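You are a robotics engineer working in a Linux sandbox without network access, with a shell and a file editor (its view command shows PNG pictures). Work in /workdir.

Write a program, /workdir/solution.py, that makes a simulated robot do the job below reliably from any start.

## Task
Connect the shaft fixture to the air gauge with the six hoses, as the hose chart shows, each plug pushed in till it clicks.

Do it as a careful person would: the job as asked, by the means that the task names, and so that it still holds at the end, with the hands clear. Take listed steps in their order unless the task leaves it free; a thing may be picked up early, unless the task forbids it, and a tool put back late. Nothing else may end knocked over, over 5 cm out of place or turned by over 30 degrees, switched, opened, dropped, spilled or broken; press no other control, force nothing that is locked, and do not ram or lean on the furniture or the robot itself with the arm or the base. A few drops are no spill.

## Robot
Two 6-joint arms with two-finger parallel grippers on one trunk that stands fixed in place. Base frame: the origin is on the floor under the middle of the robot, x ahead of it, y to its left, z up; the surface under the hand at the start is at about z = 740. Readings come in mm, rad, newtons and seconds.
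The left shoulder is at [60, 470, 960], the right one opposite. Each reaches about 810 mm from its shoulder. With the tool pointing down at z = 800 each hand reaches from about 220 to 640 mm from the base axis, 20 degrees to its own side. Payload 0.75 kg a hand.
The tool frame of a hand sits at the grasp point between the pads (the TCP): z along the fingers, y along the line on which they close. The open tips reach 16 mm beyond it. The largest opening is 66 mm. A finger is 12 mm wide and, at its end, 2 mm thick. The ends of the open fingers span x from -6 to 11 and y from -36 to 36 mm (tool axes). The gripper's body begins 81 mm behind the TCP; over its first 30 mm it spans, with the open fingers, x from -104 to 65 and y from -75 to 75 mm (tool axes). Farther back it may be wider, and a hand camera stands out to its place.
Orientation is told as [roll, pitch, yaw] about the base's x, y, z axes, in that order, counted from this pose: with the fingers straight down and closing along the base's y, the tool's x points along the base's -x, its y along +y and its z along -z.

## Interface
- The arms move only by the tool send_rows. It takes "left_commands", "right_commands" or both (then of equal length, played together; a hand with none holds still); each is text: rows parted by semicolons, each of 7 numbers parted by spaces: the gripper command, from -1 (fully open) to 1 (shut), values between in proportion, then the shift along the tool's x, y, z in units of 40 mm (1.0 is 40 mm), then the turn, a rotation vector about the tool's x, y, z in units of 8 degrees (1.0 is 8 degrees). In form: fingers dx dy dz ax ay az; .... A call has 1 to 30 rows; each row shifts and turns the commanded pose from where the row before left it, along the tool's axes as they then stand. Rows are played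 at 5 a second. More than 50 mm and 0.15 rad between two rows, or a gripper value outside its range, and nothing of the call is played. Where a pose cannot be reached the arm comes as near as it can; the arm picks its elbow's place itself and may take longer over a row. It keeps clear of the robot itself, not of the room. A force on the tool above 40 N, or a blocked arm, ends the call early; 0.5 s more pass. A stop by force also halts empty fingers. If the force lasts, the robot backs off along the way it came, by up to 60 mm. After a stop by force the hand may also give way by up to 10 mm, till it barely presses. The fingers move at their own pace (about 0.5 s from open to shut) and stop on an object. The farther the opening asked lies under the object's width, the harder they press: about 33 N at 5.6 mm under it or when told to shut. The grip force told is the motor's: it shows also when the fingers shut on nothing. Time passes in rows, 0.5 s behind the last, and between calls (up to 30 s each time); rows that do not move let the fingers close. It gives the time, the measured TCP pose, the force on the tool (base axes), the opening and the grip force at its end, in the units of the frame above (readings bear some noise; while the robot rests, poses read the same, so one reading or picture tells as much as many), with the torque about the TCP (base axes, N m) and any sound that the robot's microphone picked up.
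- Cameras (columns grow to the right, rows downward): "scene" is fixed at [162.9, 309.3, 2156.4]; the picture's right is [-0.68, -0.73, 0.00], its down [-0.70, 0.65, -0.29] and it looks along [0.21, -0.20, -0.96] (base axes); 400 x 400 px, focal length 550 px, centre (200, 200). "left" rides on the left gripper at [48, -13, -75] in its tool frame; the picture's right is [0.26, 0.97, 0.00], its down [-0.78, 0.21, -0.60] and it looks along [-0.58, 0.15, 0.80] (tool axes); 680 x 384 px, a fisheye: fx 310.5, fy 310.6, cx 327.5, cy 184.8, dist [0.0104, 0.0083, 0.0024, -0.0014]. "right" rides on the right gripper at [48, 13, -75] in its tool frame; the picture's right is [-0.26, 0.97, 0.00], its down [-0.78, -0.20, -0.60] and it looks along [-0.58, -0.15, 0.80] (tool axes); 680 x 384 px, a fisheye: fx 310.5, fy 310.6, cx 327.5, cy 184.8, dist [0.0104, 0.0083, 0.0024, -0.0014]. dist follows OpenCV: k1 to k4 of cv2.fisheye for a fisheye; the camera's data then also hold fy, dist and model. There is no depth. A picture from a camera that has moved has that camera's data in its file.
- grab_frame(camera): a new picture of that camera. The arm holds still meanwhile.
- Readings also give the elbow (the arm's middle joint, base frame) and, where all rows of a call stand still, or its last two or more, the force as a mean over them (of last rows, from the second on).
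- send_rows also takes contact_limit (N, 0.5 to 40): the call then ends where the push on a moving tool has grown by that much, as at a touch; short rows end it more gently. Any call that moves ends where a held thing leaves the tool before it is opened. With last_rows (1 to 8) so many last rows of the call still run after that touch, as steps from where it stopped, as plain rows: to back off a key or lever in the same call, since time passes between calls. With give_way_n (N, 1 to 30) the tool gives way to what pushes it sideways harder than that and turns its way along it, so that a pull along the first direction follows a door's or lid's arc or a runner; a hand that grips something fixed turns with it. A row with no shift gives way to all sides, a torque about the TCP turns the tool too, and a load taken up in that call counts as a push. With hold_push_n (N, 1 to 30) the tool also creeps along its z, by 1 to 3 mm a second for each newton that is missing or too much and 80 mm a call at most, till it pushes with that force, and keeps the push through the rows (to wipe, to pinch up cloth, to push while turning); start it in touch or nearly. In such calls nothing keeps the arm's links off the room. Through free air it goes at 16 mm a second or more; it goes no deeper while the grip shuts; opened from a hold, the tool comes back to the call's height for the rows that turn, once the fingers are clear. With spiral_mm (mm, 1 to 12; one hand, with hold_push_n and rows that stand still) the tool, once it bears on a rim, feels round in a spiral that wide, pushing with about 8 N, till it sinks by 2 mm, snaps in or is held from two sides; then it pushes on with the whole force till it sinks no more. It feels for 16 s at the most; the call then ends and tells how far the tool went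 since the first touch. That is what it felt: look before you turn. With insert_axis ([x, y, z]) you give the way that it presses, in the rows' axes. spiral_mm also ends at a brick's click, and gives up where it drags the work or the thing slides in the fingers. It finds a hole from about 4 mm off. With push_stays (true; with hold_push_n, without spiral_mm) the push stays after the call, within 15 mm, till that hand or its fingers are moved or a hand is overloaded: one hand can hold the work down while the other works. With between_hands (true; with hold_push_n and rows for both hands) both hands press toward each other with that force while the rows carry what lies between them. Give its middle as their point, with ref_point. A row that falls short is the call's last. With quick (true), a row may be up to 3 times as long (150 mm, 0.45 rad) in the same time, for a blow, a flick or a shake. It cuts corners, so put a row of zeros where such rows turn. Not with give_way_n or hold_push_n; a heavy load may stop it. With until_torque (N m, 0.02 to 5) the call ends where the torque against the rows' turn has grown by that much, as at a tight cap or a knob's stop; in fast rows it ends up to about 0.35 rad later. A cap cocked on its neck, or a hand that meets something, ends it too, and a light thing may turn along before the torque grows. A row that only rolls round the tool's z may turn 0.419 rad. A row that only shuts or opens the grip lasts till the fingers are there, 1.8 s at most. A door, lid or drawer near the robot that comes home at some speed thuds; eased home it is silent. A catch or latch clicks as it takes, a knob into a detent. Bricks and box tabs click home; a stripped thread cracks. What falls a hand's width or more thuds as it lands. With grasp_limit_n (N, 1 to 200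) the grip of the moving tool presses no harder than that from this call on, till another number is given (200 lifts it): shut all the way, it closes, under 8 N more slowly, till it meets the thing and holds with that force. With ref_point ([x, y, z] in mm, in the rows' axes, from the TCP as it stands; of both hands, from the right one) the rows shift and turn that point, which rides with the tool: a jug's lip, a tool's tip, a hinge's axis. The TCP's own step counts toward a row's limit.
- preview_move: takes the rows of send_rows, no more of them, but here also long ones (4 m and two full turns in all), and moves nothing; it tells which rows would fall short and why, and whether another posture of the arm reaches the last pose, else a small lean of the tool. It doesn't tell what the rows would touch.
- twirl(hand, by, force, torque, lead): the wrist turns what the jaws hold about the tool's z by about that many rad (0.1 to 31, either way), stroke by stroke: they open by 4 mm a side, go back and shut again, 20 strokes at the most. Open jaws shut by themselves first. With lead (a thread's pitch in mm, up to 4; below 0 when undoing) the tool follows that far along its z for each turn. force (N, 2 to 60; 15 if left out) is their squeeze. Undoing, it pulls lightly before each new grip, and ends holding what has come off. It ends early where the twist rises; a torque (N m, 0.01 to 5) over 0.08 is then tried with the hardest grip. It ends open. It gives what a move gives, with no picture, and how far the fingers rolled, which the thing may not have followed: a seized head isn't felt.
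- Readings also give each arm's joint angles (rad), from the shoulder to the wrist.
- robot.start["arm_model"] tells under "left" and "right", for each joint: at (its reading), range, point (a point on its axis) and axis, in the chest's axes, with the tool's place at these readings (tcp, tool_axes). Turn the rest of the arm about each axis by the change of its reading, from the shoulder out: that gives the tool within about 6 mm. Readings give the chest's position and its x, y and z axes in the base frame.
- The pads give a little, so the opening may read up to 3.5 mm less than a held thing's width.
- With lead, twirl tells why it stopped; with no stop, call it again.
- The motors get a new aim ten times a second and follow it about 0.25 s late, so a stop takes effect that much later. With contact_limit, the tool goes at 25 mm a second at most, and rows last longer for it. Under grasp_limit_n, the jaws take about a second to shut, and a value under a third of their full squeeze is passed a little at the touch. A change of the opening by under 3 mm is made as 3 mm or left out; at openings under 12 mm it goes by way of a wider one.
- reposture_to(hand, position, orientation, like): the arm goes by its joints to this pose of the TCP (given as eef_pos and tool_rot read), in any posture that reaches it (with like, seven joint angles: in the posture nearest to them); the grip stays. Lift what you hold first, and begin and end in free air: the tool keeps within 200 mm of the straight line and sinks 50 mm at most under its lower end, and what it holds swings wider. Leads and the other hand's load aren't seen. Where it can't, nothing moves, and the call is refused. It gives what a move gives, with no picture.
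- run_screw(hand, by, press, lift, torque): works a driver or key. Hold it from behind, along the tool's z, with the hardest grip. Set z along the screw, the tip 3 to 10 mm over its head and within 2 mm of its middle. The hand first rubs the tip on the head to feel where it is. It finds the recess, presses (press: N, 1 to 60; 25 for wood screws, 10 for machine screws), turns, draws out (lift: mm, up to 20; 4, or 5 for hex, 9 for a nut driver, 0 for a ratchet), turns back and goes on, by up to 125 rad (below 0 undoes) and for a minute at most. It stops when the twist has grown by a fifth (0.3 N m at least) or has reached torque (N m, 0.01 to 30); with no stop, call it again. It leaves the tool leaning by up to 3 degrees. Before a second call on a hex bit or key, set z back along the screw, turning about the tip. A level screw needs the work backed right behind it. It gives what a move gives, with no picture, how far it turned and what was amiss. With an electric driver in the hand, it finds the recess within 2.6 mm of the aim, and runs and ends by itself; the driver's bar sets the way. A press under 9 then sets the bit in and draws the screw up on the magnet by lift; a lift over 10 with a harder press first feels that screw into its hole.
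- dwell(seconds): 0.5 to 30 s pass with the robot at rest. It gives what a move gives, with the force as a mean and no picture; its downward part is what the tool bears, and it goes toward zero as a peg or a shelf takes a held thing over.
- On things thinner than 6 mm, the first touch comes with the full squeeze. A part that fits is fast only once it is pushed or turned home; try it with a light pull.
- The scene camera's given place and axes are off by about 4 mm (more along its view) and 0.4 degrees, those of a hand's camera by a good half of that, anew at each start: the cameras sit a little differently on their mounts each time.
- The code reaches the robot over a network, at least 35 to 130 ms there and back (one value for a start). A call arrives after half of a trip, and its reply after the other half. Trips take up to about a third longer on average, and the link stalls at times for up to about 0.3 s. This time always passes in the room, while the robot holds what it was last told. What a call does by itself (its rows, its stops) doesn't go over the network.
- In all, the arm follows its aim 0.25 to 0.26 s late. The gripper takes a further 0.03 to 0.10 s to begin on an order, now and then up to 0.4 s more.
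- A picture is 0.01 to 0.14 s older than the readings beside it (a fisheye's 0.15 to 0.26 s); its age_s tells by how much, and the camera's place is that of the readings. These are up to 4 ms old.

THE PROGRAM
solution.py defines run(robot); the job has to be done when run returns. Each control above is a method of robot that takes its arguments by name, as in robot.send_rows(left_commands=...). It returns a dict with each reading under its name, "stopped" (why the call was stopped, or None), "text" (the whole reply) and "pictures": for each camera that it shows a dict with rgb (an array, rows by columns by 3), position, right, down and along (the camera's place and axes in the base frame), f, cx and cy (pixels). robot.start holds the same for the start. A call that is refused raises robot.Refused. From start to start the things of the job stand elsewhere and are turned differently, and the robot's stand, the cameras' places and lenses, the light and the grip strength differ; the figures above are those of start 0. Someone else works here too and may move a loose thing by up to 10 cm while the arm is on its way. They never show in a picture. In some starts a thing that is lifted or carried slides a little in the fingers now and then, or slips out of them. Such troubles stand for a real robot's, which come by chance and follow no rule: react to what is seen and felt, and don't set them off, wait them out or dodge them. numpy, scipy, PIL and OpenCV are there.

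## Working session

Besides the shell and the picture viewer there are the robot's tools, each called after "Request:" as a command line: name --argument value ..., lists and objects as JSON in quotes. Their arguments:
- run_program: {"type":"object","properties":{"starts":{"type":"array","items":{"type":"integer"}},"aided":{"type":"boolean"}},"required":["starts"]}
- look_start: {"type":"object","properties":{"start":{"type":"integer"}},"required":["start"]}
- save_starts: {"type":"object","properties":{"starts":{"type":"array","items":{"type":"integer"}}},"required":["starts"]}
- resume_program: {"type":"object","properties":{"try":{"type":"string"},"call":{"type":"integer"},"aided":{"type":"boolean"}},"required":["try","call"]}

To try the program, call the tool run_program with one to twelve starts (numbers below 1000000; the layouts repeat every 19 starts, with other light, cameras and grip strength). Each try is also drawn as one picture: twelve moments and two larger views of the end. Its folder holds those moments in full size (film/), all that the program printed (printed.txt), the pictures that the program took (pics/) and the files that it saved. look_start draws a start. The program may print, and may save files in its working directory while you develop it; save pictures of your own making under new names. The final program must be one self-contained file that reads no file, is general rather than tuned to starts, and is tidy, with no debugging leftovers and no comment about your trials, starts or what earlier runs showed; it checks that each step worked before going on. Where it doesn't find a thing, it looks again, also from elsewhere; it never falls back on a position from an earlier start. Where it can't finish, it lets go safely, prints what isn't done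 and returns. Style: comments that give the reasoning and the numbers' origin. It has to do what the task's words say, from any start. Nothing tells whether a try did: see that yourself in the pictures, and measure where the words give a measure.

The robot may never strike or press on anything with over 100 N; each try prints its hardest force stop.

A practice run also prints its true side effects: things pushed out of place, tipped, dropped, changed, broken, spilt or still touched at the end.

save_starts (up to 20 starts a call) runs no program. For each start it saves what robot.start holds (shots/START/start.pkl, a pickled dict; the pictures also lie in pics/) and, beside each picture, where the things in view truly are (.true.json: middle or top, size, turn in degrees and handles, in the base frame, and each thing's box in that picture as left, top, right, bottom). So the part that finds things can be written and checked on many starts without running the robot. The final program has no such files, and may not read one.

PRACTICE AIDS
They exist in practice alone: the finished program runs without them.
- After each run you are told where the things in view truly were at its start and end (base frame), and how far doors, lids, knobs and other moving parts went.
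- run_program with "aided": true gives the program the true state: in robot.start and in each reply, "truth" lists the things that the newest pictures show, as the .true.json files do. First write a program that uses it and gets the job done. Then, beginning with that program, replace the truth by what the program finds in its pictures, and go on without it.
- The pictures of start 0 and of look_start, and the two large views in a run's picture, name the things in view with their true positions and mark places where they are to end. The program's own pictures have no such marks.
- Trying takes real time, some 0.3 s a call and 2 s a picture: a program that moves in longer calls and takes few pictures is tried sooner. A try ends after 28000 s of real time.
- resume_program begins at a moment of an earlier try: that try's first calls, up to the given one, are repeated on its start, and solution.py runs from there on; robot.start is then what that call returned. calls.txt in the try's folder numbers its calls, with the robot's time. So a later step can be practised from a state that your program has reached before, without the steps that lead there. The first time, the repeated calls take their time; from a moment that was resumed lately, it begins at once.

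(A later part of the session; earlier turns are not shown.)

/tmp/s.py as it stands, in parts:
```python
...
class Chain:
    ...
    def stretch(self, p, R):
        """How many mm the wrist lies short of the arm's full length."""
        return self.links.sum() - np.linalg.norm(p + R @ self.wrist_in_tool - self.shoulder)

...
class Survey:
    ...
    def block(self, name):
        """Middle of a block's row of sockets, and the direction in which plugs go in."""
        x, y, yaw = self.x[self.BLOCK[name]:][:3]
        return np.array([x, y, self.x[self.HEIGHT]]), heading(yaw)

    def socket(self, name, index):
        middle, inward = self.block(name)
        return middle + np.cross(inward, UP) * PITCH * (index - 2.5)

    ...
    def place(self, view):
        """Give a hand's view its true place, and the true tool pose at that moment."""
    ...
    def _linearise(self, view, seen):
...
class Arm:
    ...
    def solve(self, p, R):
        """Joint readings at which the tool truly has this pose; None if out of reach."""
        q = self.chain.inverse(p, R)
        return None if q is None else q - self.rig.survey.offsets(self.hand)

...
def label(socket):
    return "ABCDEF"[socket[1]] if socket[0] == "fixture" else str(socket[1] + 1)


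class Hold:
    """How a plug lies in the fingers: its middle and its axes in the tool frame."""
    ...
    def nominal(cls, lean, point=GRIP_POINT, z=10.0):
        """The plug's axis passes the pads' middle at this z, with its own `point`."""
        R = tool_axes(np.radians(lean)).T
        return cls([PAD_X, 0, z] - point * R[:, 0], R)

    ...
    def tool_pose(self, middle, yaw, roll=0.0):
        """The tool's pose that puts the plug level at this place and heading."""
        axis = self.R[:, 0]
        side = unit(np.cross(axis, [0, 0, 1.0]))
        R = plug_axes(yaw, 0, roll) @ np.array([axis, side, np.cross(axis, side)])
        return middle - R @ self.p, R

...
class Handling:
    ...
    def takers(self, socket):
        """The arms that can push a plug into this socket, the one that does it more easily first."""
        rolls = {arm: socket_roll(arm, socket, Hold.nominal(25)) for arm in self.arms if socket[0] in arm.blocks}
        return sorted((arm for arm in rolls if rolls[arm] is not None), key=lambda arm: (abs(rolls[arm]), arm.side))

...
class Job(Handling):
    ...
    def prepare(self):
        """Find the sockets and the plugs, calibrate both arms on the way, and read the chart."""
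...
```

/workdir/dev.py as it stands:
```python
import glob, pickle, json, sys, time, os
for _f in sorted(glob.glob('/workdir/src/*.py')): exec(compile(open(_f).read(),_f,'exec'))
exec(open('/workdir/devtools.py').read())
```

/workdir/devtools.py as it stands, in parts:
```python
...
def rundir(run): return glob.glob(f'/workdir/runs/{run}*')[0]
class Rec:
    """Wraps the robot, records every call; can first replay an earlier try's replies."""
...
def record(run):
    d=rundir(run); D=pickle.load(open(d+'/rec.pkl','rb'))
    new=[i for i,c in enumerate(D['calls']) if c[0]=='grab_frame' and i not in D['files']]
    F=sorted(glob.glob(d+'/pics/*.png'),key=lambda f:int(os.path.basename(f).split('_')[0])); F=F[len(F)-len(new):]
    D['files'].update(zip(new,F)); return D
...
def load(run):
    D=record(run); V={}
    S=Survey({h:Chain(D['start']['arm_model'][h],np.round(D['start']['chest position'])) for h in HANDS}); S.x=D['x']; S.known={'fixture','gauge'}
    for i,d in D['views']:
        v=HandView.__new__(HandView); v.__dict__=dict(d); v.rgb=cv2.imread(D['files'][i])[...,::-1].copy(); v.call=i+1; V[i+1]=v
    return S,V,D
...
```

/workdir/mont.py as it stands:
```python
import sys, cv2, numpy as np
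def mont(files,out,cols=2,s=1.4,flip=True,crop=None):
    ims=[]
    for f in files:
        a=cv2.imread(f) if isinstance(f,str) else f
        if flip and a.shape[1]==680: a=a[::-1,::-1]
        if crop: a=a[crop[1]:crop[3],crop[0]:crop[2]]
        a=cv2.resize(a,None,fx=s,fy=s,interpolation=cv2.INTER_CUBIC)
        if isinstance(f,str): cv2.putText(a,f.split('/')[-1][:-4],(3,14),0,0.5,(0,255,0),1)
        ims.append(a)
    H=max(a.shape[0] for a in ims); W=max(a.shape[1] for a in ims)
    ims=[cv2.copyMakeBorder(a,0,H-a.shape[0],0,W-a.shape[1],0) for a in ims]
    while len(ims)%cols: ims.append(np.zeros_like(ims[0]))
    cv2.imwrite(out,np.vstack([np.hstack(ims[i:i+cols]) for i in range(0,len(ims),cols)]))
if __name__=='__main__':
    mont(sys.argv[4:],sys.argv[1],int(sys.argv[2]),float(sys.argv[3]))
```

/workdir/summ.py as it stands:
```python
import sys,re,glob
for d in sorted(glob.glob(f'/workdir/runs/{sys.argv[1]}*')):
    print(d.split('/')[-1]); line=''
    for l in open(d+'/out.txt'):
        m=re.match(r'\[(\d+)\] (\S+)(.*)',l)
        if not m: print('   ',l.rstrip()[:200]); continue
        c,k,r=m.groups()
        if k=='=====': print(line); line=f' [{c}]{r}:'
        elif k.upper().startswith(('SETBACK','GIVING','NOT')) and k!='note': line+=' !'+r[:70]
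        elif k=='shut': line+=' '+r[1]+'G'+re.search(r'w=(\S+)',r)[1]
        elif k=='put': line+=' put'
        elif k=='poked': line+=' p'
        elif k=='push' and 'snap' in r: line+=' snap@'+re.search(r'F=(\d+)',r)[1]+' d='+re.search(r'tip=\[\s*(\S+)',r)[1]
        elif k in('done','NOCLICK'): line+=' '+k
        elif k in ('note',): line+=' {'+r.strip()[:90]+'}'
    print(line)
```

Request:
run_program --starts '[35,36,37,38,39,40,41,45,47,49,50,52]'

```text
start 35: the program did not end by itself; ended at 1081 s after 610 calls; force stops 0; side effects: none; picture: runs/028_start35/film.png
truly, at the start (base frame, mm): red air hose middle [283.0, 63.0, 744.0]; red hose plug middle [401.0, 119.0, 747.0], turned 119.0 degrees; red hose plug middle [416.0, 65.0, 747.0], turned 170.0 degrees; blue air hose middle [273.0, -102.0, 743.0]; blue hose plug middle [397.0, -148.0, 747.0], turned 157.0 degrees; blue hose plug middle [367.0, -195.0, 747.0], turned 143.0 degrees; yellow air hose middle [358.0, 164.0, 743.0]; yellow hose plug middle [480.0, 216.0, 747.0], turned -169.0 degrees; yellow hose plug middle [490.0, 161.0, 747.0], turned -168.0 degrees; green air hose middle [298.0, -396.0, 743.0]; green hose plug middle [431.0, -376.0, 747.0], turned -165.0 degrees; green hose plug middle [422.0, -430.0, 747.0], turned -175.0 degrees; black air hose middle [288.0, 12.0, 745.0]; black hose plug middle [415.0, -22.0, 747.0], turned -35.0 degrees; black hose plug middle [391.0, -72.0, 747.0], turned -159.0 degrees; white air hose middle [318.0, -272.0, 743.0]
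truly, at the end (base frame, mm): red air hose middle [281.0, 63.0, 744.0]; red hose plug middle [401.0, 119.0, 747.0], turned 137.0 degrees; red hose plug middle [411.0, 68.0, 747.0], turned 172.0 degrees; blue air hose middle [343.0, 4.0, 757.0]; blue hose plug middle [524.0, 79.0, 785.0], turned -161.0 degrees; blue hose plug middle [277.0, -188.0, 747.0], turned 139.0 degrees; yellow air hose middle [358.0, 164.0, 743.0]; yellow hose plug middle [480.0, 216.0, 747.0], turned -169.0 degrees; yellow hose plug middle [490.0, 161.0, 747.0], turned -168.0 degrees; green air hose middle [297.0, -397.0, 743.0]; green hose plug middle [431.0, -376.0, 747.0], turned -175.0 degrees; green hose plug middle [422.0, -430.0, 747.0], turned 160.0 degrees; black air hose middle [289.0, 13.0, 744.0]; black hose plug middle [418.0, -17.0, 747.0], turned -29.0 degrees; black hose plug middle [391.0, -72.0, 747.0], turned -163.0 degrees; white air hose middle [270.0, -258.0, 743.0]

start 36: the program ran to its end; ended at 1148 s after 639 calls; force stops 0; side effects: none; picture: runs/028_start36/film.png
truly, at the start (base frame, mm): red air hose middle [282.0, 108.0, 743.0]; red hose plug middle [413.0, 110.0, 747.0], turned 178.0 degrees; red hose plug middle [403.0, 55.0, 747.0], turned 164.0 degrees; blue air hose middle [298.0, -111.0, 743.0]; blue hose plug middle [430.0, -125.0, 747.0], turned 171.0 degrees; blue hose plug middle [412.0, -179.0, 747.0], turned 157.0 degrees; yellow air hose middle [372.0, 279.0, 743.0]; yellow hose plug middle [499.0, 242.0, 747.0], turned 152.0 degrees; yellow hose plug middle [472.0, 193.0, 747.0], turned 151.0 degrees; green air hose middle [359.0, -378.0, 743.0]; green hose plug middle [487.0, -412.0, 747.0], turned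 161.0 degrees; green hose plug middle [461.0, -462.0, 747.0], turned 146.0 degrees; black air hose middle [302.0, -22.0, 743.0]; black hose plug middle [433.0, -2.0, 747.0], turned -175.0 degrees; black hose plug middle [430.0, -58.0, 747.0], turned 170.0 degrees; white air hose middle [328.0, -270.0, 743.0]
truly, at the end (base frame, mm): red air hose middle [420.0, -34.0, 762.0]; red hose plug middle [524.0, 112.0, 785.0], turned 101.0 degrees; red hose plug middle [524.0, -177.0, 785.0], turned -157.0 degrees; blue air hose middle [409.0, -32.0, 761.0]; blue hose plug middle [524.0, 78.0, 785.0], turned -145.0 degrees; blue hose plug middle [524.0, -143.0, 785.0], turned -129.0 degrees; yellow air hose middle [418.0, -101.0, 771.0]; yellow hose plug middle [524.0, 44.0, 785.0], turned 95.0 degrees; yellow hose plug middle [523.0, -245.0, 785.0], turned 116.0 degrees; green air hose middle [425.0, -100.0, 774.0]; green hose plug middle [524.0, -211.0, 785.0], turned 97.0 degrees; green hose plug middle [524.0, 11.0, 785.0], turned -89.0 degrees; black air hose middle [418.0, -163.0, 768.0]; black hose plug middle [524.0, -24.0, 785.0], turned -92.0 degrees; black hose plug middle [524.0, -313.0, 785.0], turned 92.0 degrees; white air hose middle [409.0, -170.0, 762.0]
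12 12

start 37: the program ran to its end; ended at 1103 s after 620 calls; force stops 0; side effects: none; picture: runs/028_start37/film.png
truly, at the start (base frame, mm): red air hose middle [288.0, 161.0, 743.0]; red hose plug middle [416.0, 129.0, 747.0], turned 163.0 degrees; red hose plug middle [391.0, 79.0, 747.0], turned 145.0 degrees; blue air hose middle [293.0, -84.0, 743.0]; blue hose plug middle [419.0, -124.0, 747.0], turned 160.0 degrees; blue hose plug middle [392.0, -173.0, 747.0], turned 146.0 degrees; yellow air hose middle [376.0, 239.0, 743.0]; yellow hose plug middle [500.0, 285.0, 747.0], turned -171.0 degrees; yellow hose plug middle [508.0, 229.0, 747.0], turned -172.0 degrees; green air hose middle [286.0, -448.0, 743.0]; green hose plug middle [390.0, -366.0, 747.0], turned -104.0 degrees; green hose plug middle [414.0, -416.0, 747.0], turned -160.0 degrees; black air hose middle [335.0, 67.0, 745.0]; black hose plug middle [463.0, 25.0, 747.0], turned -173.0 degrees; black hose plug middle [431.0, -21.0, 747.0], turned 142.0 degrees; white air hose middle [328.0, -358.0, 743.0]
truly, at the end (base frame, mm): red air hose middle [419.0, -35.0, 766.0]; red hose plug middle [524.0, 112.0, 785.0], turned 120.0 degrees; red hose plug middle [523.0, -177.0, 785.0], turned -100.0 degrees; blue air hose middle [408.0, -30.0, 762.0]; blue hose plug middle [524.0, 79.0, 785.0], turned -91.0 degrees; blue hose plug middle [524.0, -143.0, 785.0], turned -92.0 degrees; yellow air hose middle [418.0, -100.0, 771.0]; yellow hose plug middle [524.0, 44.0, 785.0], turned 98.0 degrees; yellow hose plug middle [523.0, -245.0, 785.0], turned -88.0 degrees; green air hose middle [422.0, -101.0, 779.0]; green hose plug middle [523.0, -211.0, 785.0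], turned 90.0 degrees; green hose plug middle [524.0, 11.0, 785.0], turned -87.0 degrees; black air hose middle [418.0, -164.0, 767.0]; black hose plug middle [524.0, -23.0, 785.0], turned -94.0 degrees; black hose plug middle [524.0, -313.0, 785.0], turned 88.0 degrees; white air hose middle [409.0, -167.0, 762.0]
12 12

start 38: the program ran to its end; ended at 184 s after 116 calls; force stops 0; side effects: none; picture: runs/028_start38/film.png
truly, at the start (base frame, mm): red air hose middle [270.0, 98.0, 743.0]; red hose plug middle [402.0, 96.0, 747.0], turned 176.0 degrees; red hose plug middle [389.0, 42.0, 747.0], turned 162.0 degrees; blue air hose middle [292.0, -97.0, 747.0]; blue hose plug middle [425.0, -127.0, 747.0], turned -23.0 degrees; blue hose plug middle [393.0, -174.0, 747.0], turned 98.0 degrees; yellow air hose middle [427.0, 235.0, 743.0]; yellow hose plug middle [551.0, 281.0, 747.0], turned -171.0 degrees; yellow hose plug middle [559.0, 225.0, 747.0], turned -172.0 degrees; green air hose middle [428.0, -361.0, 743.0]; green hose plug middle [557.0, -391.0, 747.0], turned 159.0 degrees; green hose plug middle [533.0, -442.0, 747.0], turned 145.0 degrees; black air hose middle [338.0, -85.0, 744.0]; black hose plug middle [446.0, -9.0, 747.0], turned 123.0 degrees; black hose plug middle [469.0, -61.0, 747.0], turned 134.0 degrees; white air hose middle [331.0, -269.0, 743.0]
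truly, at the end (base frame, mm): red air hose middle [270.0, 98.0, 743.0]; red hose plug middle [402.0, 96.0, 747.0], turned 176.0 degrees; red hose plug middle [389.0, 42.0, 747.0], turned 162.0 degrees; blue air hose middle [292.0, -97.0, 747.0]; blue hose plug middle [425.0, -127.0, 747.0], turned -23.0 degrees; blue hose plug middle [393.0, -174.0, 747.0], turned 98.0 degrees; yellow air hose middle [427.0, 235.0, 743.0]; yellow hose plug middle [551.0, 281.0, 747.0], turned -171.0 degrees; yellow hose plug middle [559.0, 225.0, 747.0], turned -172.0 degrees; green air hose middle [428.0, -361.0, 743.0]; green hose plug middle [557.0, -391.0, 747.0], turned 159.0 degrees; green hose plug middle [533.0, -442.0, 747.0], turned 145.0 degrees; black air hose middle [338.0, -85.0, 744.0]; black hose plug middle [446.0, -9.0, 747.0], turned 123.0 degrees; black hose plug middle [469.0, -61.0, 747.0], turned 134.0 degrees; white air hose middle [331.0, -269.0, 743.0]
0 0

start 39: the program ran to its end; ended at 1139 s after 616 calls; force stops 0; side effects: none; picture: runs/028_start39/film.png
truly, at the start (base frame, mm): red air hose middle [302.0, 50.0, 743.0]; red hose plug middle [428.0, 88.0, 747.0], turned -167.0 degrees; red hose plug middle [433.0, 32.0, 747.0], turned 180.0 degrees; blue air hose middle [357.0, -197.0, 743.0]; blue hose plug middle [478.0, -152.0, 747.0], turned -165.0 degrees; blue hose plug middle [491.0, -207.0, 747.0], turned 176.0 degrees; yellow air hose middle [343.0, 236.0, 743.0]; yellow hose plug middle [469.0, 276.0, 747.0], turned -173.0 degrees; yellow hose plug middle [474.0, 220.0, 747.0], turned -175.0 degrees; green air hose middle [426.0, -448.0, 743.0]; green hose plug middle [554.0, -417.0, 747.0], turned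 -170.0 degrees; green hose plug middle [556.0, -473.0, 747.0], turned 175.0 degrees; black air hose middle [306.0, -70.0, 743.0]; black hose plug middle [438.0, -55.0, 747.0], turned -177.0 degrees; black hose plug middle [432.0, -110.0, 747.0], turned 168.0 degrees; white air hose middle [295.0, -332.0, 743.0]
truly, at the end (base frame, mm): red air hose middle [420.0, -33.0, 765.0]; red hose plug middle [522.0, 113.0, 785.0], turned 94.0 degrees; red hose plug middle [524.0, -177.0, 785.0], turned 90.0 degrees; blue air hose middle [408.0, -36.0, 763.0]; blue hose plug middle [523.0, 79.0, 785.0], turned 146.0 degrees; blue hose plug middle [524.0, -143.0, 785.0], turned -111.0 degrees; yellow air hose middle [418.0, -100.0, 768.0]; yellow hose plug middle [523.0, 45.0, 785.0], turned 98.0 degrees; yellow hose plug middle [524.0, -245.0, 785.0], turned -140.0 degrees; green air hose middle [424.0, -101.0, 773.0]; green hose plug middle [524.0, -211.0, 785.0], turned -131.0 degrees; green hose plug middle [524.0, 10.0, 785.0], turned -86.0 degrees; black air hose middle [419.0, -170.0, 764.0]; black hose plug middle [524.0, -24.0, 785.0], turned 94.0 degrees; black hose plug middle [524.0, -313.0, 785.0], turned 90.0 degrees; white air hose middle [407.0, -167.0, 761.0]
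12 12

start 40: the program ran to its end; ended at 174 s after 114 calls; force stops 0; side effects: none; picture: runs/028_start40/film.png
truly, at the start (base frame, mm): red air hose middle [325.0, 101.0, 745.0]; red hose plug middle [459.0, 111.0, 747.0], turned 111.0 degrees; red hose plug middle [447.0, 53.0, 747.0], turned 54.0 degrees; blue air hose middle [348.0, -110.0, 743.0]; blue hose plug middle [480.0, -115.0, 747.0], turned 175.0 degrees; blue hose plug middle [466.0, -169.0, 747.0], turned 162.0 degrees; yellow air hose middle [358.0, 245.0, 743.0]; yellow hose plug middle [486.0, 279.0, 747.0], turned -176.0 degrees; yellow hose plug middle [489.0, 223.0, 747.0], turned -177.0 degrees; green air hose middle [450.0, -510.0, 743.0]; green hose plug middle [554.0, -428.0, 747.0], turned -145.0 degrees; green hose plug middle [578.0, -478.0, 747.0], turned -160.0 degrees; black air hose middle [357.0, 23.0, 743.0]; black hose plug middle [484.0, -13.0, 747.0], turned 143.0 degrees; black hose plug middle [459.0, -63.0, 747.0], turned 140.0 degrees; white air hose middle [297.0, -227.0, 743.0]
truly, at the end (base frame, mm): red air hose middle [325.0, 101.0, 745.0]; red hose plug middle [459.0, 111.0, 747.0], turned 111.0 degrees; red hose plug middle [447.0, 53.0, 747.0], turned 54.0 degrees; blue air hose middle [348.0, -110.0, 743.0]; blue hose plug middle [480.0, -115.0, 747.0], turned 175.0 degrees; blue hose plug middle [466.0, -169.0, 747.0], turned 162.0 degrees; yellow air hose middle [358.0, 245.0, 743.0]; yellow hose plug middle [486.0, 279.0, 747.0], turned -176.0 degrees; yellow hose plug middle [489.0, 223.0, 747.0], turned -177.0 degrees; green air hose middle [450.0, -510.0, 743.0]; green hose plug middle [554.0, -428.0, 747.0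], turned -145.0 degrees; green hose plug middle [578.0, -478.0, 747.0], turned -160.0 degrees; black air hose middle [357.0, 23.0, 743.0]; black hose plug middle [484.0, -13.0, 747.0], turned 143.0 degrees; black hose plug middle [459.0, -63.0, 747.0], turned 140.0 degrees; white air hose middle [297.0, -227.0, 743.0]
0 0

start 41: the program ran to its end; ended at 1152 s after 638 calls; force stops 0; side effects: none; picture: runs/028_start41/film.png
truly, at the start (base frame, mm): red air hose middle [309.0, 53.0, 743.0]; red hose plug middle [436.0, 86.0, 747.0], turned -169.0 degrees; red hose plug middle [439.0, 30.0, 747.0], turned 178.0 degrees; blue air hose middle [317.0, -95.0, 746.0]; blue hose plug middle [435.0, -146.0, 747.0], turned -98.0 degrees; blue hose plug middle [411.0, -194.0, 747.0], turned -139.0 degrees; yellow air hose middle [320.0, 311.0, 743.0]; yellow hose plug middle [443.0, 264.0, 747.0], turned 148.0 degrees; yellow hose plug middle [413.0, 217.0, 747.0], turned 146.0 degrees; green air hose middle [352.0, -399.0, 743.0]; green hose plug middle [481.0, -370.0, 747.0], turned -171.0 degrees; green hose plug middle [481.0, -426.0, 747.0], turned 174.0 degrees; black air hose middle [329.0, -53.0, 744.0]; black hose plug middle [453.0, -7.0, 747.0], turned 110.0 degrees; black hose plug middle [461.0, -62.0, 747.0], turned 102.0 degrees; white air hose middle [288.0, -267.0, 743.0]
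truly, at the end (base frame, mm): red air hose middle [421.0, -43.0, 765.0]; red hose plug middle [524.0, 112.0, 785.0], turned 99.0 degrees; red hose plug middle [524.0, -177.0, 785.0], turned 91.0 degrees; blue air hose middle [407.0, -31.0, 763.0]; blue hose plug middle [523.0, 78.0, 785.0], turned 110.0 degrees; blue hose plug middle [522.0, -143.0, 784.0], turned -139.0 degrees; yellow air hose middle [418.0, -102.0, 770.0]; yellow hose plug middle [524.0, 44.0, 785.0], turned 95.0 degrees; yellow hose plug middle [523.0, -245.0, 785.0], turned 90.0 degrees; green air hose middle [424.0, -100.0, 775.0]; green hose plug middle [524.0, -211.0, 785.0], turned -99.0 degrees; green hose plug middle [524.0, 11.0, 785.0], turned -85.0 degrees; black air hose middle [429.0, -147.0, 765.0]; black hose plug middle [523.0, -23.0, 785.0], turned -96.0 degrees; black hose plug middle [523.0, -313.0, 785.0], turned 88.0 degrees; white air hose middle [411.0, -176.0, 762.0]
12 12

start 45: the program ran to its end; ended at 1143 s after 617 calls; force stops 0; side effects: none; picture: runs/028_start45/film.png
truly, at the start (base frame, mm): red air hose middle [280.0, 74.0, 743.0]; red hose plug middle [409.0, 98.0, 747.0], turned -173.0 degrees; red hose plug middle [408.0, 42.0, 747.0], turned 174.0 degrees; blue air hose middle [367.0, -149.0, 743.0]; blue hose plug middle [496.0, -122.0, 747.0], turned -171.0 degrees; blue hose plug middle [495.0, -178.0, 747.0], turned 175.0 degrees; yellow air hose middle [399.0, 248.0, 743.0]; yellow hose plug middle [524.0, 206.0, 747.0], turned 150.0 degrees; yellow hose plug middle [496.0, 158.0, 747.0], turned 149.0 degrees; green air hose middle [281.0, -389.0, 743.0]; green hose plug middle [413.0, -400.0, 747.0], turned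 172.0 degrees; green hose plug middle [396.0, -454.0, 747.0], turned 156.0 degrees; black air hose middle [352.0, 6.0, 743.0]; black hose plug middle [486.0, 18.0, 747.0], turned 176.0 degrees; black hose plug middle [473.0, -36.0, 747.0], turned 162.0 degrees; white air hose middle [295.0, -253.0, 743.0]
truly, at the end (base frame, mm): red air hose middle [420.0, -39.0, 768.0]; red hose plug middle [524.0, 112.0, 785.0], turned 178.0 degrees; red hose plug middle [524.0, -177.0, 785.0], turned -97.0 degrees; blue air hose middle [411.0, -50.0, 763.0]; blue hose plug middle [524.0, 78.0, 785.0], turned 93.0 degrees; blue hose plug middle [524.0, -143.0, 785.0], turned -139.0 degrees; yellow air hose middle [418.0, -100.0, 772.0]; yellow hose plug middle [524.0, 45.0, 785.0], turned 107.0 degrees; yellow hose plug middle [522.0, -245.0, 785.0], turned -48.0 degrees; green air hose middle [425.0, -100.0, 775.0]; green hose plug middle [524.0, -211.0, 785.0], turned 136.0 degrees; green hose plug middle [524.0, 11.0, 785.0], turned -90.0 degrees; black air hose middle [447.0, -159.0, 771.0]; black hose plug middle [523.0, -313.0, 785.0], turned -93.0 degrees; black hose plug middle [524.0, -24.0, 785.0], turned 94.0 degrees; white air hose middle [411.0, -179.0, 761.0]
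12 12

start 47: the program ran to its end; ended at 1266 s after 686 calls; force stops 0; side effects: none; picture: runs/028_start47/film.png
truly, at the start (base frame, mm): red air hose middle [338.0, 39.0, 743.0]; red hose plug middle [461.0, 86.0, 747.0], turned -162.0 degrees; red hose plug middle [469.0, 31.0, 747.0], turned -176.0 degrees; blue air hose middle [362.0, -223.0, 743.0]; blue hose plug middle [476.0, -157.0, 747.0], turned -154.0 degrees; blue hose plug middle [493.0, -211.0, 747.0], turned -165.0 degrees; yellow air hose middle [424.0, 245.0, 743.0]; yellow hose plug middle [556.0, 241.0, 747.0], turned 167.0 degrees; yellow hose plug middle [542.0, 187.0, 747.0], turned 166.0 degrees; green air hose middle [399.0, -326.0, 745.0]; green hose plug middle [518.0, -368.0, 747.0], turned 85.0 degrees; green hose plug middle [486.0, -414.0, 747.0], turned 178.0 degrees; black air hose middle [303.0, -121.0, 743.0]; black hose plug middle [404.0, -35.0, 747.0], turned -143.0 degrees; black hose plug middle [430.0, -85.0, 747.0], turned -158.0 degrees; white air hose middle [277.0, -338.0, 743.0]
truly, at the end (base frame, mm): red air hose middle [420.0, -32.0, 766.0]; red hose plug middle [524.0, 112.0, 785.0], turned 136.0 degrees; red hose plug middle [524.0, -177.0, 785.0], turned 90.0 degrees; blue air hose middle [406.0, -31.0, 763.0]; blue hose plug middle [522.0, 79.0, 785.0], turned 98.0 degrees; blue hose plug middle [524.0, -143.0, 785.0], turned 114.0 degrees; yellow air hose middle [420.0, -98.0, 766.0]; yellow hose plug middle [524.0, 44.0, 785.0], turned 96.0 degrees; yellow hose plug middle [523.0, -245.0, 785.0], turned 90.0 degrees; green air hose middle [413.0, -110.0, 778.0]; green hose plug middle [524.0, -211.0, 785.0],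 turned 89.0 degrees; green hose plug middle [524.0, 11.0, 785.0], turned 91.0 degrees; black air hose middle [419.0, -165.0, 762.0]; black hose plug middle [523.0, -24.0, 785.0], turned -90.0 degrees; black hose plug middle [523.0, -313.0, 785.0], turned -93.0 degrees; white air hose middle [416.0, -158.0, 762.0]
12 12

start 49: the program ran to its end; ended at 1085 s after 595 calls; force stops 0; side effects: none; picture: runs/028_start49/film.png
truly, at the start (base frame, mm): red air hose middle [291.0, 28.0, 743.0]; red hose plug middle [389.0, 117.0, 747.0], turned -141.0 degrees; red hose plug middle [417.0, 68.0, 747.0], turned -155.0 degrees; blue air hose middle [295.0, -216.0, 743.0]; blue hose plug middle [393.0, -127.0, 747.0], turned 31.0 degrees; blue hose plug middle [421.0, -176.0, 747.0], turned -151.0 degrees; yellow air hose middle [309.0, 228.0, 743.0]; yellow hose plug middle [441.0, 224.0, 747.0], turned 167.0 degrees; yellow hose plug middle [427.0, 169.0, 747.0], turned 166.0 degrees; green air hose middle [417.0, -529.0, 743.0]; green hose plug middle [515.0, -440.0, 747.0], turned -142.0 degrees; green hose plug middle [543.0, -489.0, 747.0], turned -157.0 degrees; black air hose middle [358.0, -117.0, 743.0]; black hose plug middle [490.0, -112.0, 747.0], turned -170.0 degrees; white air hose middle [332.0, -312.0, 743.0]; white hose plug middle [447.0, -245.0, 747.0], turned -154.0 degrees
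truly, at the end (base frame, mm): red air hose middle [435.0, -61.0, 771.0]; red hose plug middle [524.0, 112.0, 785.0], turned 152.0 degrees; red hose plug middle [523.0, -178.0, 785.0], turned 93.0 degrees; blue air hose middle [408.0, -35.0, 762.0]; blue hose plug middle [524.0, 79.0, 785.0], turned 120.0 degrees; blue hose plug middle [523.0, -143.0, 785.0], turned -164.0 degrees; yellow air hose middle [419.0, -102.0, 769.0]; yellow hose plug middle [524.0, 45.0, 785.0], turned 94.0 degrees; yellow hose plug middle [524.0, -245.0, 785.0], turned 27.0 degrees; green air hose middle [415.0, -103.0, 780.0]; green hose plug middle [523.0, -211.0, 785.0], turned 89.0 degrees; green hose plug middle [523.0, 11.0, 785.0], turned 87.0 degrees; black air hose middle [427.0, -151.0, 767.0]; black hose plug middle [524.0, -24.0, 785.0], turned 93.0 degrees; black hose plug middle [523.0, -312.0, 785.0], turned 52.0 degrees; white air hose middle [408.0, -173.0, 762.0]
12 12

start 50: the program ran to its end; ended at 1303 s after 740 calls; force stops 2, the hardest at 40 N; side effects: none; picture: runs/028_start50/film.png
truly, at the start (base frame, mm): red air hose middle [339.0, 138.0, 743.0]; red hose plug middle [466.0, 101.0, 747.0], turned 160.0 degrees; red hose plug middle [439.0, 52.0, 747.0], turned 147.0 degrees; blue air hose middle [285.0, -137.0, 747.0]; blue hose plug middle [424.0, -117.0, 747.0], turned 5.0 degrees; blue hose plug middle [401.0, -178.0, 748.0], turned 8.0 degrees; yellow air hose middle [404.0, 254.0, 743.0]; yellow hose plug middle [533.0, 285.0, 747.0], turned -178.0 degrees; yellow hose plug middle [534.0, 229.0, 747.0], turned -179.0 degrees; green air hose middle [447.0, -360.0, 743.0]; green hose plug middle [575.0, -396.0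, 747.0], turned 160.0 degrees; green hose plug middle [548.0, -445.0, 747.0], turned 147.0 degrees; black air hose middle [361.0, -127.0, 746.0]; black hose plug middle [478.0, -65.0, 747.0], turned -78.0 degrees; black hose plug middle [493.0, -120.0, 747.0], turned -89.0 degrees; white air hose middle [320.0, -168.0, 748.0]
truly, at the end (base frame, mm): red air hose middle [421.0, -29.0, 764.0]; red hose plug middle [523.0, 112.0, 785.0], turned -162.0 degrees; red hose plug middle [524.0, -177.0, 785.0], turned 149.0 degrees; blue air hose middle [419.0, -63.0, 766.0]; blue hose plug middle [523.0, 78.0, 785.0], turned -90.0 degrees; blue hose plug middle [524.0, -143.0, 784.0], turned -153.0 degrees; yellow air hose middle [417.0, -100.0, 774.0]; yellow hose plug middle [524.0, 44.0, 785.0], turned 93.0 degrees; yellow hose plug middle [523.0, -245.0, 785.0], turned -90.0 degrees; green air hose middle [412.0, -113.0, 784.0]; green hose plug middle [524.0, -211.0, 785.0], turned 90.0 degrees; green hose plug middle [523.0, 10.0, 785.0], turned -86.0 degrees; black air hose middle [422.0, -152.0, 766.0]; black hose plug middle [523.0, -24.0, 784.0], turned 91.0 degrees; black hose plug middle [524.0, -313.0, 785.0], turned 88.0 degrees; white air hose middle [414.0, -185.0, 765.0]
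12 12

start 52: the program ran to its end; ended at 1127 s after 606 calls; force stops 0; side effects: none; picture: runs/028_start52/film.png
truly, at the start (base frame, mm): red air hose middle [299.0, 1.0, 746.0]; red hose plug middle [401.0, 83.0, 747.0], turned -43.0 degrees; red hose plug middle [427.0, 37.0, 747.0], turned 29.0 degrees; blue air hose middle [282.0, -209.0, 743.0]; blue hose plug middle [403.0, -158.0, 747.0], turned -164.0 degrees; blue hose plug middle [416.0, -213.0, 747.0], turned 176.0 degrees; yellow air hose middle [337.0, 188.0, 743.0]; yellow hose plug middle [469.0, 197.0, 747.0], turned 173.0 degrees; yellow hose plug middle [461.0, 142.0, 747.0], turned 172.0 degrees; green air hose middle [278.0, -446.0, 743.0]; green hose plug middle [389.0, -373.0, 747.0], turned -151.0 degrees; green hose plug middle [409.0, -426.0, 747.0], turned -165.0 degrees; black air hose middle [301.0, -9.0, 744.0]; black hose plug middle [436.0, -17.0, 747.0], turned 159.0 degrees; black hose plug middle [415.0, -72.0, 747.0], turned -3.0 degrees; white air hose middle [357.0, -295.0, 743.0]
truly, at the end (base frame, mm): red air hose middle [421.0, -34.0, 765.0]; red hose plug middle [523.0, 112.0, 785.0], turned -91.0 degrees; red hose plug middle [524.0, -177.0, 785.0], turned -89.0 degrees; blue air hose middle [407.0, -33.0, 763.0]; blue hose plug middle [523.0, 78.0, 785.0], turned -91.0 degrees; blue hose plug middle [523.0, -143.0, 785.0], turned -92.0 degrees; yellow air hose middle [418.0, -100.0, 768.0]; yellow hose plug middle [523.0, 44.0, 785.0], turned 95.0 degrees; yellow hose plug middle [524.0, -245.0, 785.0], turned -92.0 degrees; green air hose middle [420.0, -103.0, 780.0]; green hose plug middle [523.0, -211.0, 785.0], turned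 90.0 degrees; green hose plug middle [524.0, 10.0, 785.0], turned -87.0 degrees; black air hose middle [420.0, -165.0, 766.0]; black hose plug middle [524.0, -24.0, 785.0], turned -97.0 degrees; black hose plug middle [524.0, -313.0, 785.0], turned 101.0 degrees; white air hose middle [409.0, -176.0, 762.0]
12 12
```

```bash
cd /workdir; for s in 38 40; do grep -v ' scan ' runs/028_start$s/out.txt | cut -c1-110 | head -20; done; python summ.py 028_start35 | cut -c1-260; tail -3 runs/028_start35/out.txt | cut -c1-250; cat runs/028_start35/printed.txt | tail -3; tail -2 runs/028_start35/calls.txt | cut -c1-200; ls runs/028_start35 | head -30
```

```text
[115] Giving up: not all sockets were found within reach.
[116] Not done: no plug has clicked into socket A, B, C, D, E, F, 1, 2, 3, 4, 5, 6
[113] Giving up: not all sockets were found within reach.
[114] Not done: no plug has clicked into socket A, B, C, D, E, F, 1, 2, 3, 4, 5, 6
028_start35
 {chart [5, 4, 3, 2, 1, 0] [1, 0, 3, 2, 5, 4] 0.0 0.11 5} {chart [0, 1, 2, 3, 4, 5] [1, 0, 3, 2, 5, 4] 1.18 1.2 5} {order ['blu', 'whi', 'gre', 'red', 'yel', 'bla'] 2.4}
 [62] blue: {B [342, -137] -34} ! the blue plug has moved out of reach.
 [67] blue: {B [354, -140] -36} ! the blue plug has moved out of reach.
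 [74] blue: {B [349, -141] -33} {tug [305, -185] -18} rG3.2
 [96] blue: {B [347, -155] -33} rG14.6 put
 [136] blue: {B [410, 60] 25} lG14.6 p snap@25 d=14.9 done
 [182] blue: {1 [269, -219] -92} rG0.0 ! the fingers did not close on the blue plug.
 [220] blue: {1 [322, -209] -83} rG14.6 ! the plug sits badly in the fingers. put
 [249] blue: {1 [271, -206] -102} {tug [263, -182] -81} rG10.7
 [265] blue: {1 [251, -192] -100} rG0.0 ! the fingers did not close on the blue plug.
 [292] blue: {1 [252, -198] -100} rG0.0 ! the fingers did not close on the blue plug. {order ['whi', 'bla', 'gre', 'red', 'yel'] 3.2}
 [319] white: {5 [408, -297] -12} rG0.0 ! the fingers did not close on the white plug.
 [346] white: {5 [396, -320] -17} rG14.6 ! the plug sits badly in the fingers. put
 [375] white: {5 [425, -280] -9} {tug [411, -248] -36} rG3.2
 [397] white: {5 [394, -277] 0} rG9.4 ! the fingers did not close on the white plug.
 [420] white: {5 [397, -277] 12} rG0.0 ! the fingers did not close on the white plug.
 [443] white: {5 [418, -305] 2} {tug [392, -306] 2} rG3.7
 [469] white: {5 [322, -291] 9} rG14.2 ! the plug sits badly in the fingers. put
 [505] white: {5 [319, -340] -19} rG10.2 ! the fingers did not close on the white plug.
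 [528] white: {5 [337, -343] -21} {tug [321, -324] -27} rG0.0 ! the fingers did not close on the white hose.
 [550] white: {5 [330, -363] -25} rG10.2 ! the fingers did not close on the white plug. {order ['bla', 'red', 'yel', 'gre'] 1.1}
 [579] black: {E [368, -33] -33} rG0.0 ! the fingers did not close on the black plug.
 [606] black: {E [371, -30] -29}
[606] ===== black
[608] scan [('bla', 371, -30, -29, 0.89), ('blu', 229, -198, -104, 0.89), ('whi', 335, -375, -22, 0.87), ('bla', 347, -83, -29, 0.82)]
[608] note E [371, -30] -29
609 1081.2 s send_rows
610 1081.3 s grab_frame
calls.txt
ck136.pkl
ck182.pkl
ck220.pkl
ck249.pkl
ck265.pkl
ck292.pkl
ck319.pkl
ck346.pkl
ck375.pkl
ck397.pkl
ck420.pkl
ck443.pkl
ck469.pkl
ck505.pkl
ck528.pkl
ck550.pkl
ck579.pkl
ck606.pkl
ck62.pkl
ck67.pkl
ck74.pkl
ck96.pkl
film
film.png
out.txt
pics
printed.txt
solution.py
```

```bash
cd /workdir; free -m; cat /sys/fs/cgroup/memory.max /sys/fs/cgroup/memory.events /sys/fs/cgroup/memory.peak 2>/dev/null; ulimit -t; ls -l --time-style=full-iso runs/028_start35/{ck579.pkl,ck606.pkl,out.txt,calls.txt} runs/028_start36/{ck*.pkl,out.txt} | awk '{print $7,$9}' | cut -c1-8,19- | sort | tail -8; df -h /workdir | tail -1
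python - <<'E'
from dev import *
for run,ck in (('028_start35',62),('028_start36',None),('028_start37',None),('028_start38',None),('028_start40',None)):
    x=pickle.load(open(f'{rundir(run)}/ck{ck}.pkl','rb')).survey.x if ck else record(run)['x']
    print(run,'L',np.degrees(x[:6]),x[6:9],'R',np.degrees(x[12:18]),x[18:21],x[24:])
E
```

```text
               total        used        free      shared  buff/cache   available
Mem:            3984         342        3683          13         165        3642
Swap:              0           0           0
unlimited
22:17:10 runs/028_start35/ck579.pkl
22:18:05 runs/028_start35/ck606.pkl
22:18:15 runs/028_start35/out.txt
22:20:46 runs/028_start36/ck470.pkl
22:23:45 runs/028_start36/ck535.pkl
22:25:24 runs/028_start36/ck570.pkl
22:27:36 runs/028_start36/ck612.pkl
22:28:11 runs/028_start36/out.txt
/dev/vda        252G  3.3G   78G   5% /
028_start35 L [ 2.2  -0.16  0.32  1.89  2.37  0.97] [ 1.47  0.98 -4.96] R [ 4.35 -1.39  1.4   0.39  1.88  1.11] [-0.29 -0.82  0.3 ] [ 502.69    3.97   -0.05  516.85 -250.62   -0.06  784.93]
028_start36 L [ 0.91  0.12  0.   -2.39 -1.43 -0.47] [ 2.57 -0.18  0.82] R [-0.76  0.03 -0.07  2.06 -0.76  1.23] [-2.67  1.7   3.05] [ 538.11   28.32   -0.    537.82 -227.84   -0.    785.08]
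028_start37 L [ 0.11  0.29 -0.47  0.26  1.19 -0.09] [-4.61  2.18 -0.08] R [-0.66  0.07  0.1   1.36  1.22 -0.59] [-0.1   0.01 -2.3 ] [ 531.87   26.96   -0.    530.59 -229.38   -0.    784.65]
028_start38 L [ 1.28  0.21 -0.14 -1.01 -1.71  1.24] [-0.78  1.06 -1.6 ] R [-1.19  0.2  -0.17  1.09  2.8   2.73] [-0.92 -1.82 -2.34] [ 532.77   20.75   -0.02  528.9  -235.22   -0.02  785.07]
028_start40 L [ 1.87  0.12  0.16 -3.27  2.02 -0.1 ] [-1.12  3.03 -1.19] R [-1.28 -0.09  0.56  2.43  4.52 -1.86] [-0.29  0.32 -2.31] [ 520.56   23.42   -0.01  518.25 -232.82   -0.01  784.78]
```

```bash
cd /workdir; dmesg 2>/dev/null | grep -i -E 'oom|killed' | tail -2 | cut -c1-200; cat > t49.py <<'E'
import dev
from dev import *
os.chdir('/tmp/sm')
def hook(cls,name,after):
    f=getattr(cls,name)
    def g(*a,**k):
        r=f(*a,**k); after(r,*a); return r
    setattr(cls,name,g)
def misses(S):
    out=[]
    for v,seen in S.sightings:
        S.place(v); out.append(f"{v.hand[0]}{seen[0][0][0]}{len(seen)}:{np.sqrt((S._linearise(v,seen)[2]**2).mean()):.1f}")
    return ' '.join(out)
if __name__=='__main__':
  for run in sys.argv[1:]:
    robot=Rec(None,run); dev.print=dev.log; job=Job(robot)
    try: job.prepare()
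    except (SystemExit,Setback) as e: print(e)
    S=job.survey
    print(run,[a.blocks for a in job.arms],list(S.anchors),{label(s):''.join(a.hand[0] for a in job.takers(s)) for s in itertools.product(S.BLOCK,range(6))}); print(misses(S))
E
python t49.py 028_start38 028_start40; python - <<'E'
from t49 import *
job=pickle.load(open(rundir('028_start35')+'/ck62.pkl','rb')); print([a.blocks for a in job.arms],list(job.survey.anchors)); print(misses(job.survey))
for st in (36,37,39,41,45,47,49,50,52):
    f=sorted(glob.glob(rundir(f'028_start{st}')+'/ck*.pkl'),key=lambda f:int(f.split('ck')[-1][:-4]))[0]
    job=pickle.load(open(f,'rb')); S=job.survey; print(st,S.x[24:30].round(2),''.join(''.join(a.hand[0] for a in job.takers(('fixture',i)))+' ' for i in range(6)),misses(S))
E
```

```text
not all sockets were found within reach
028_start38 [['fixture'], ['gauge', 'fixture']] ['left', 'right'] {'A': 'l', 'B': 'l', 'C': 'lr', 'D': 'rl', 'E': 'rl', 'F': 'r', '1': 'r', '2': 'r', '3': 'r', '4': 'r', '5': 'r', '6': ''}
lf6:0.1 lf5:0.2 lf4:0.2 lf5:0.1 lf4:0.3 lf3:0.3 lf2:0.3 rg6:0.1 rg3:0.7 rg4:0.4 rg5:0.2 rg4:0.4 rg3:0.4 rf6:0.1 rf4:0.2 rf4:0.3
not all sockets were found within reach
028_start40 [['fixture'], ['gauge', 'fixture']] ['left', 'right'] {'A': 'l', 'B': 'l', 'C': 'lr', 'D': 'lr', 'E': 'rl', 'F': 'r', '1': 'r', '2': 'r', '3': 'r', '4': 'r', '5': 'r', '6': ''}
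lf6:0.2 lf6:0.3 lf4:0.4 lf5:0.2 lf4:0.1 lf3:0.2 lf3:0.1 rg6:0.5 rg5:0.8 rg5:0.6 rg4:0.4 rg3:0.8 rf6:0.2 rf4:0.7 rf4:0.2
[['fixture'], ['gauge', 'fixture']] ['left', 'right']
lf6:0.2 lf4:0.1 lf4:0.2 lf5:0.2 lf4:0.1 lf3:0.4 lf2:0.3 rg6:0.7 rg1:7.4 rg1:1.4 rf6:8.1 rf2:3.6 rf2:0.9
36 [ 538.01   28.28   -0.    537.57 -227.88   -0.  ] l l l lr rl r  lf6:0.1 lf5:0.2 lf4:0.3 lf6:0.2 lf4:0.2 lf3:0.5 lf2:0.2 rg6:0.1 rg5:0.6 rg4:0.5 rg5:0.2 rg4:0.6 rg2:0.5 rf6:0.2 rf4:0.2 rf4:0.2
37 [ 531.75   27.16   -0.    530.75 -229.25   -0.  ] l l l lr rl r  lf6:0.2 lf6:0.2 lf5:0.4 lf5:0.2 lf4:0.2 lf3:0.3 lf3:0.2 rg6:0.2 rg4:0.3 rg4:0.9 rg5:0.2 rg4:0.4 rg3:1.0 rf6:0.3 rf4:0.9 rf4:0.9
39 [ 538.1    19.8    -0.01  533.39 -235.82   -0.01] l l l rl rl r  lf6:0.2 lf5:0.2 lf4:0.1 lf5:0.2 lf4:0.2 lf3:0.3 lf2:0.3 rg6:0.4 rg5:0.4 rg4:0.8 rg5:0.3 rg4:0.6 rg3:1.2 rf6:0.2 rf4:0.6 rf4:0.8
41 [ 537.17   23.49   -0.01  534.16 -232.35   -0.01] l l l rl rl r  lf6:0.2 lf5:0.2 lf4:0.1 lf6:0.3 lf4:0.1 lf3:0.4 lf2:0.5 rg6:0.0 rg4:0.2 rg4:0.5 rg5:0.1 rg4:0.5 rg3:0.2 rf6:0.3 rf4:0.5 rf4:0.3
45 [ 534.63   31.11    0.    536.26 -224.94    0.  ] l l l lr rl r  lf6:0.1 lf5:0.2 lf4:0.2 lf6:0.2 lf4:0.2 lf3:0.3 lf2:0.1 rg6:0.1 rg4:0.2 rg4:0.3 rg5:0.1 rg4:0.3 rg3:0.5 rf6:0.2 rf4:0.4 rf4:0.4
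47 [ 535.79   22.99   -0.01  534.04 -233.36   -0.01] l l l rl rl r  lf6:0.2 lf5:0.2 lf4:0.3 lf6:0.3 lf4:0.2 lf3:0.3 lf2:0.5 rg6:0.3 rg4:0.4 rg4:0.6 rg5:0.3 rg4:0.7 rg3:1.0 rf6:0.3 rf4:0.8 rf4:1.5
49 [ 535.03   23.58   -0.01  532.28 -232.6    -0.01] l l l rl rl r  lf6:0.2 lf5:0.3 lf4:0.2 lf6:0.4 lf4:0.2 lf3:0.4 lf3:0.5 rg6:0.1 rg2:0.4 rg5:0.1 rg4:0.4 rg3:0.2 rf6:0.1 rf4:0.3 rf4:0.2
50 [ 536.7    28.68    0.    536.63 -227.19    0.  ] l l l lr rl r  lf6:0.3 lf5:0.2 lf4:0.4 lf5:0.3 lf4:0.1 lf3:0.2 lf2:0.1 rg6:0.1 rg5:0.2 rg4:0.1 rg5:0.2 rg4:0.3 rg3:0.3 rf6:0.1 rf4:0.3 rf4:0.4
52 [ 540.08   22.57   -0.01  535.57 -233.63   -0.01] l l l rl rl r  lf6:0.2 lf5:0.4 lf4:0.3 lf6:0.4 lf4:0.2 lf3:0.2 lf2:0.4 rg6:0.1 rg5:0.2 rg4:0.5 rg5:0.1 rg4:0.2 rg3:0.5 rf6:0.3 rf4:0.4 rf4:0.2
```

```bash
cd /workdir; ls runs/028_start35/pics | grep right.png | head -14 | tr '\n' ' '; python - <<'E'
from t49 import *
os.chdir('/workdir')
from mont import mont
F=sorted(glob.glob('runs/028_start35/pics/*right.png'))[1:10]
mont(F,'v/a.png',3,0.66)
os.chdir('/tmp/sm')
robot=Rec(None,'028_start40'); dev.print=dev.log; job=Job(robot)
try: job.prepare()
except Setback: pass
S=job.survey; arm=job.arms[1]; inw=S.block('gauge')[1]
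for lean in (25,22,19,16):
    for roll in (-10,-5,0,5,10):
        h=Hold.nominal(lean); print(lean,roll,[(arm.solve(*h.tool_pose(S.socket('gauge',5)-g*inw,np.arctan2(inw[1],inw[0]),np.radians(roll)))[3:5].round(2).tolist(),round(arm.chain.stretch(*h.tool_pose(S.socket('gauge',5)-g*inw,0,np.radians(roll))))) for g in (11,70)])
E
```

```text
000_right.png 038_right.png 040_right.png 042_right.png 045_right.png 047_right.png 050_right.png 052_right.png 055_right.png 057_right.png 059_right.png 062_right.png 064_right.png 067_right.png 25 -10 [([-0.76, 0.46], 205), ([-0.89, 0.42], 255)]
25 -5 [([-0.67, 0.37], 212), ([-0.85, 0.32], 264)]
25 0 [([-0.55, 0.28], 219), ([-0.77, 0.22], 272)]
25 5 [([-0.34, 0.21], 225), ([-0.62, 0.12], 279)]
25 10 [([-0.0, 0.14], 231), ([-0.2, 0.04], 286)]
22 -10 [([-0.65, 0.51], 195), ([-0.76, 0.46], 246)]
22 -5 [([-0.55, 0.43], 202), ([-0.68, 0.36], 255)]
22 0 [([-0.41, 0.35], 209), ([-0.57, 0.27], 262)]
22 5 [([-0.21, 0.28], 215), ([-0.37, 0.18], 270)]
22 10 [([0.07, 0.23], 221), ([0.01, 0.11], 276)]
19 -10 [([-0.55, 0.57], 185), ([-0.64, 0.5], 237)]
19 -5 [([-0.45, 0.49], 193), ([-0.55, 0.41], 245)]
19 0 [([-0.31, 0.41], 199), ([-0.42, 0.33], 253)]
19 5 [([-0.13, 0.35], 206), ([-0.22, 0.25], 260)]
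19 10 [([0.1, 0.31], 211), ([0.09, 0.19], 267)]
16 -10 [([-0.48, 0.63], 176), ([-0.54, 0.55], 227)]
16 -5 [([-0.37, 0.55], 183), ([-0.45, 0.47], 236)]
16 0 [([-0.24, 0.48], 189), ([-0.31, 0.39], 243)]
16 5 [([-0.07, 0.43], 196), ([-0.12, 0.32], 250)]
16 10 [([0.13, 0.39], 201), ([0.13, 0.27], 257)]
```

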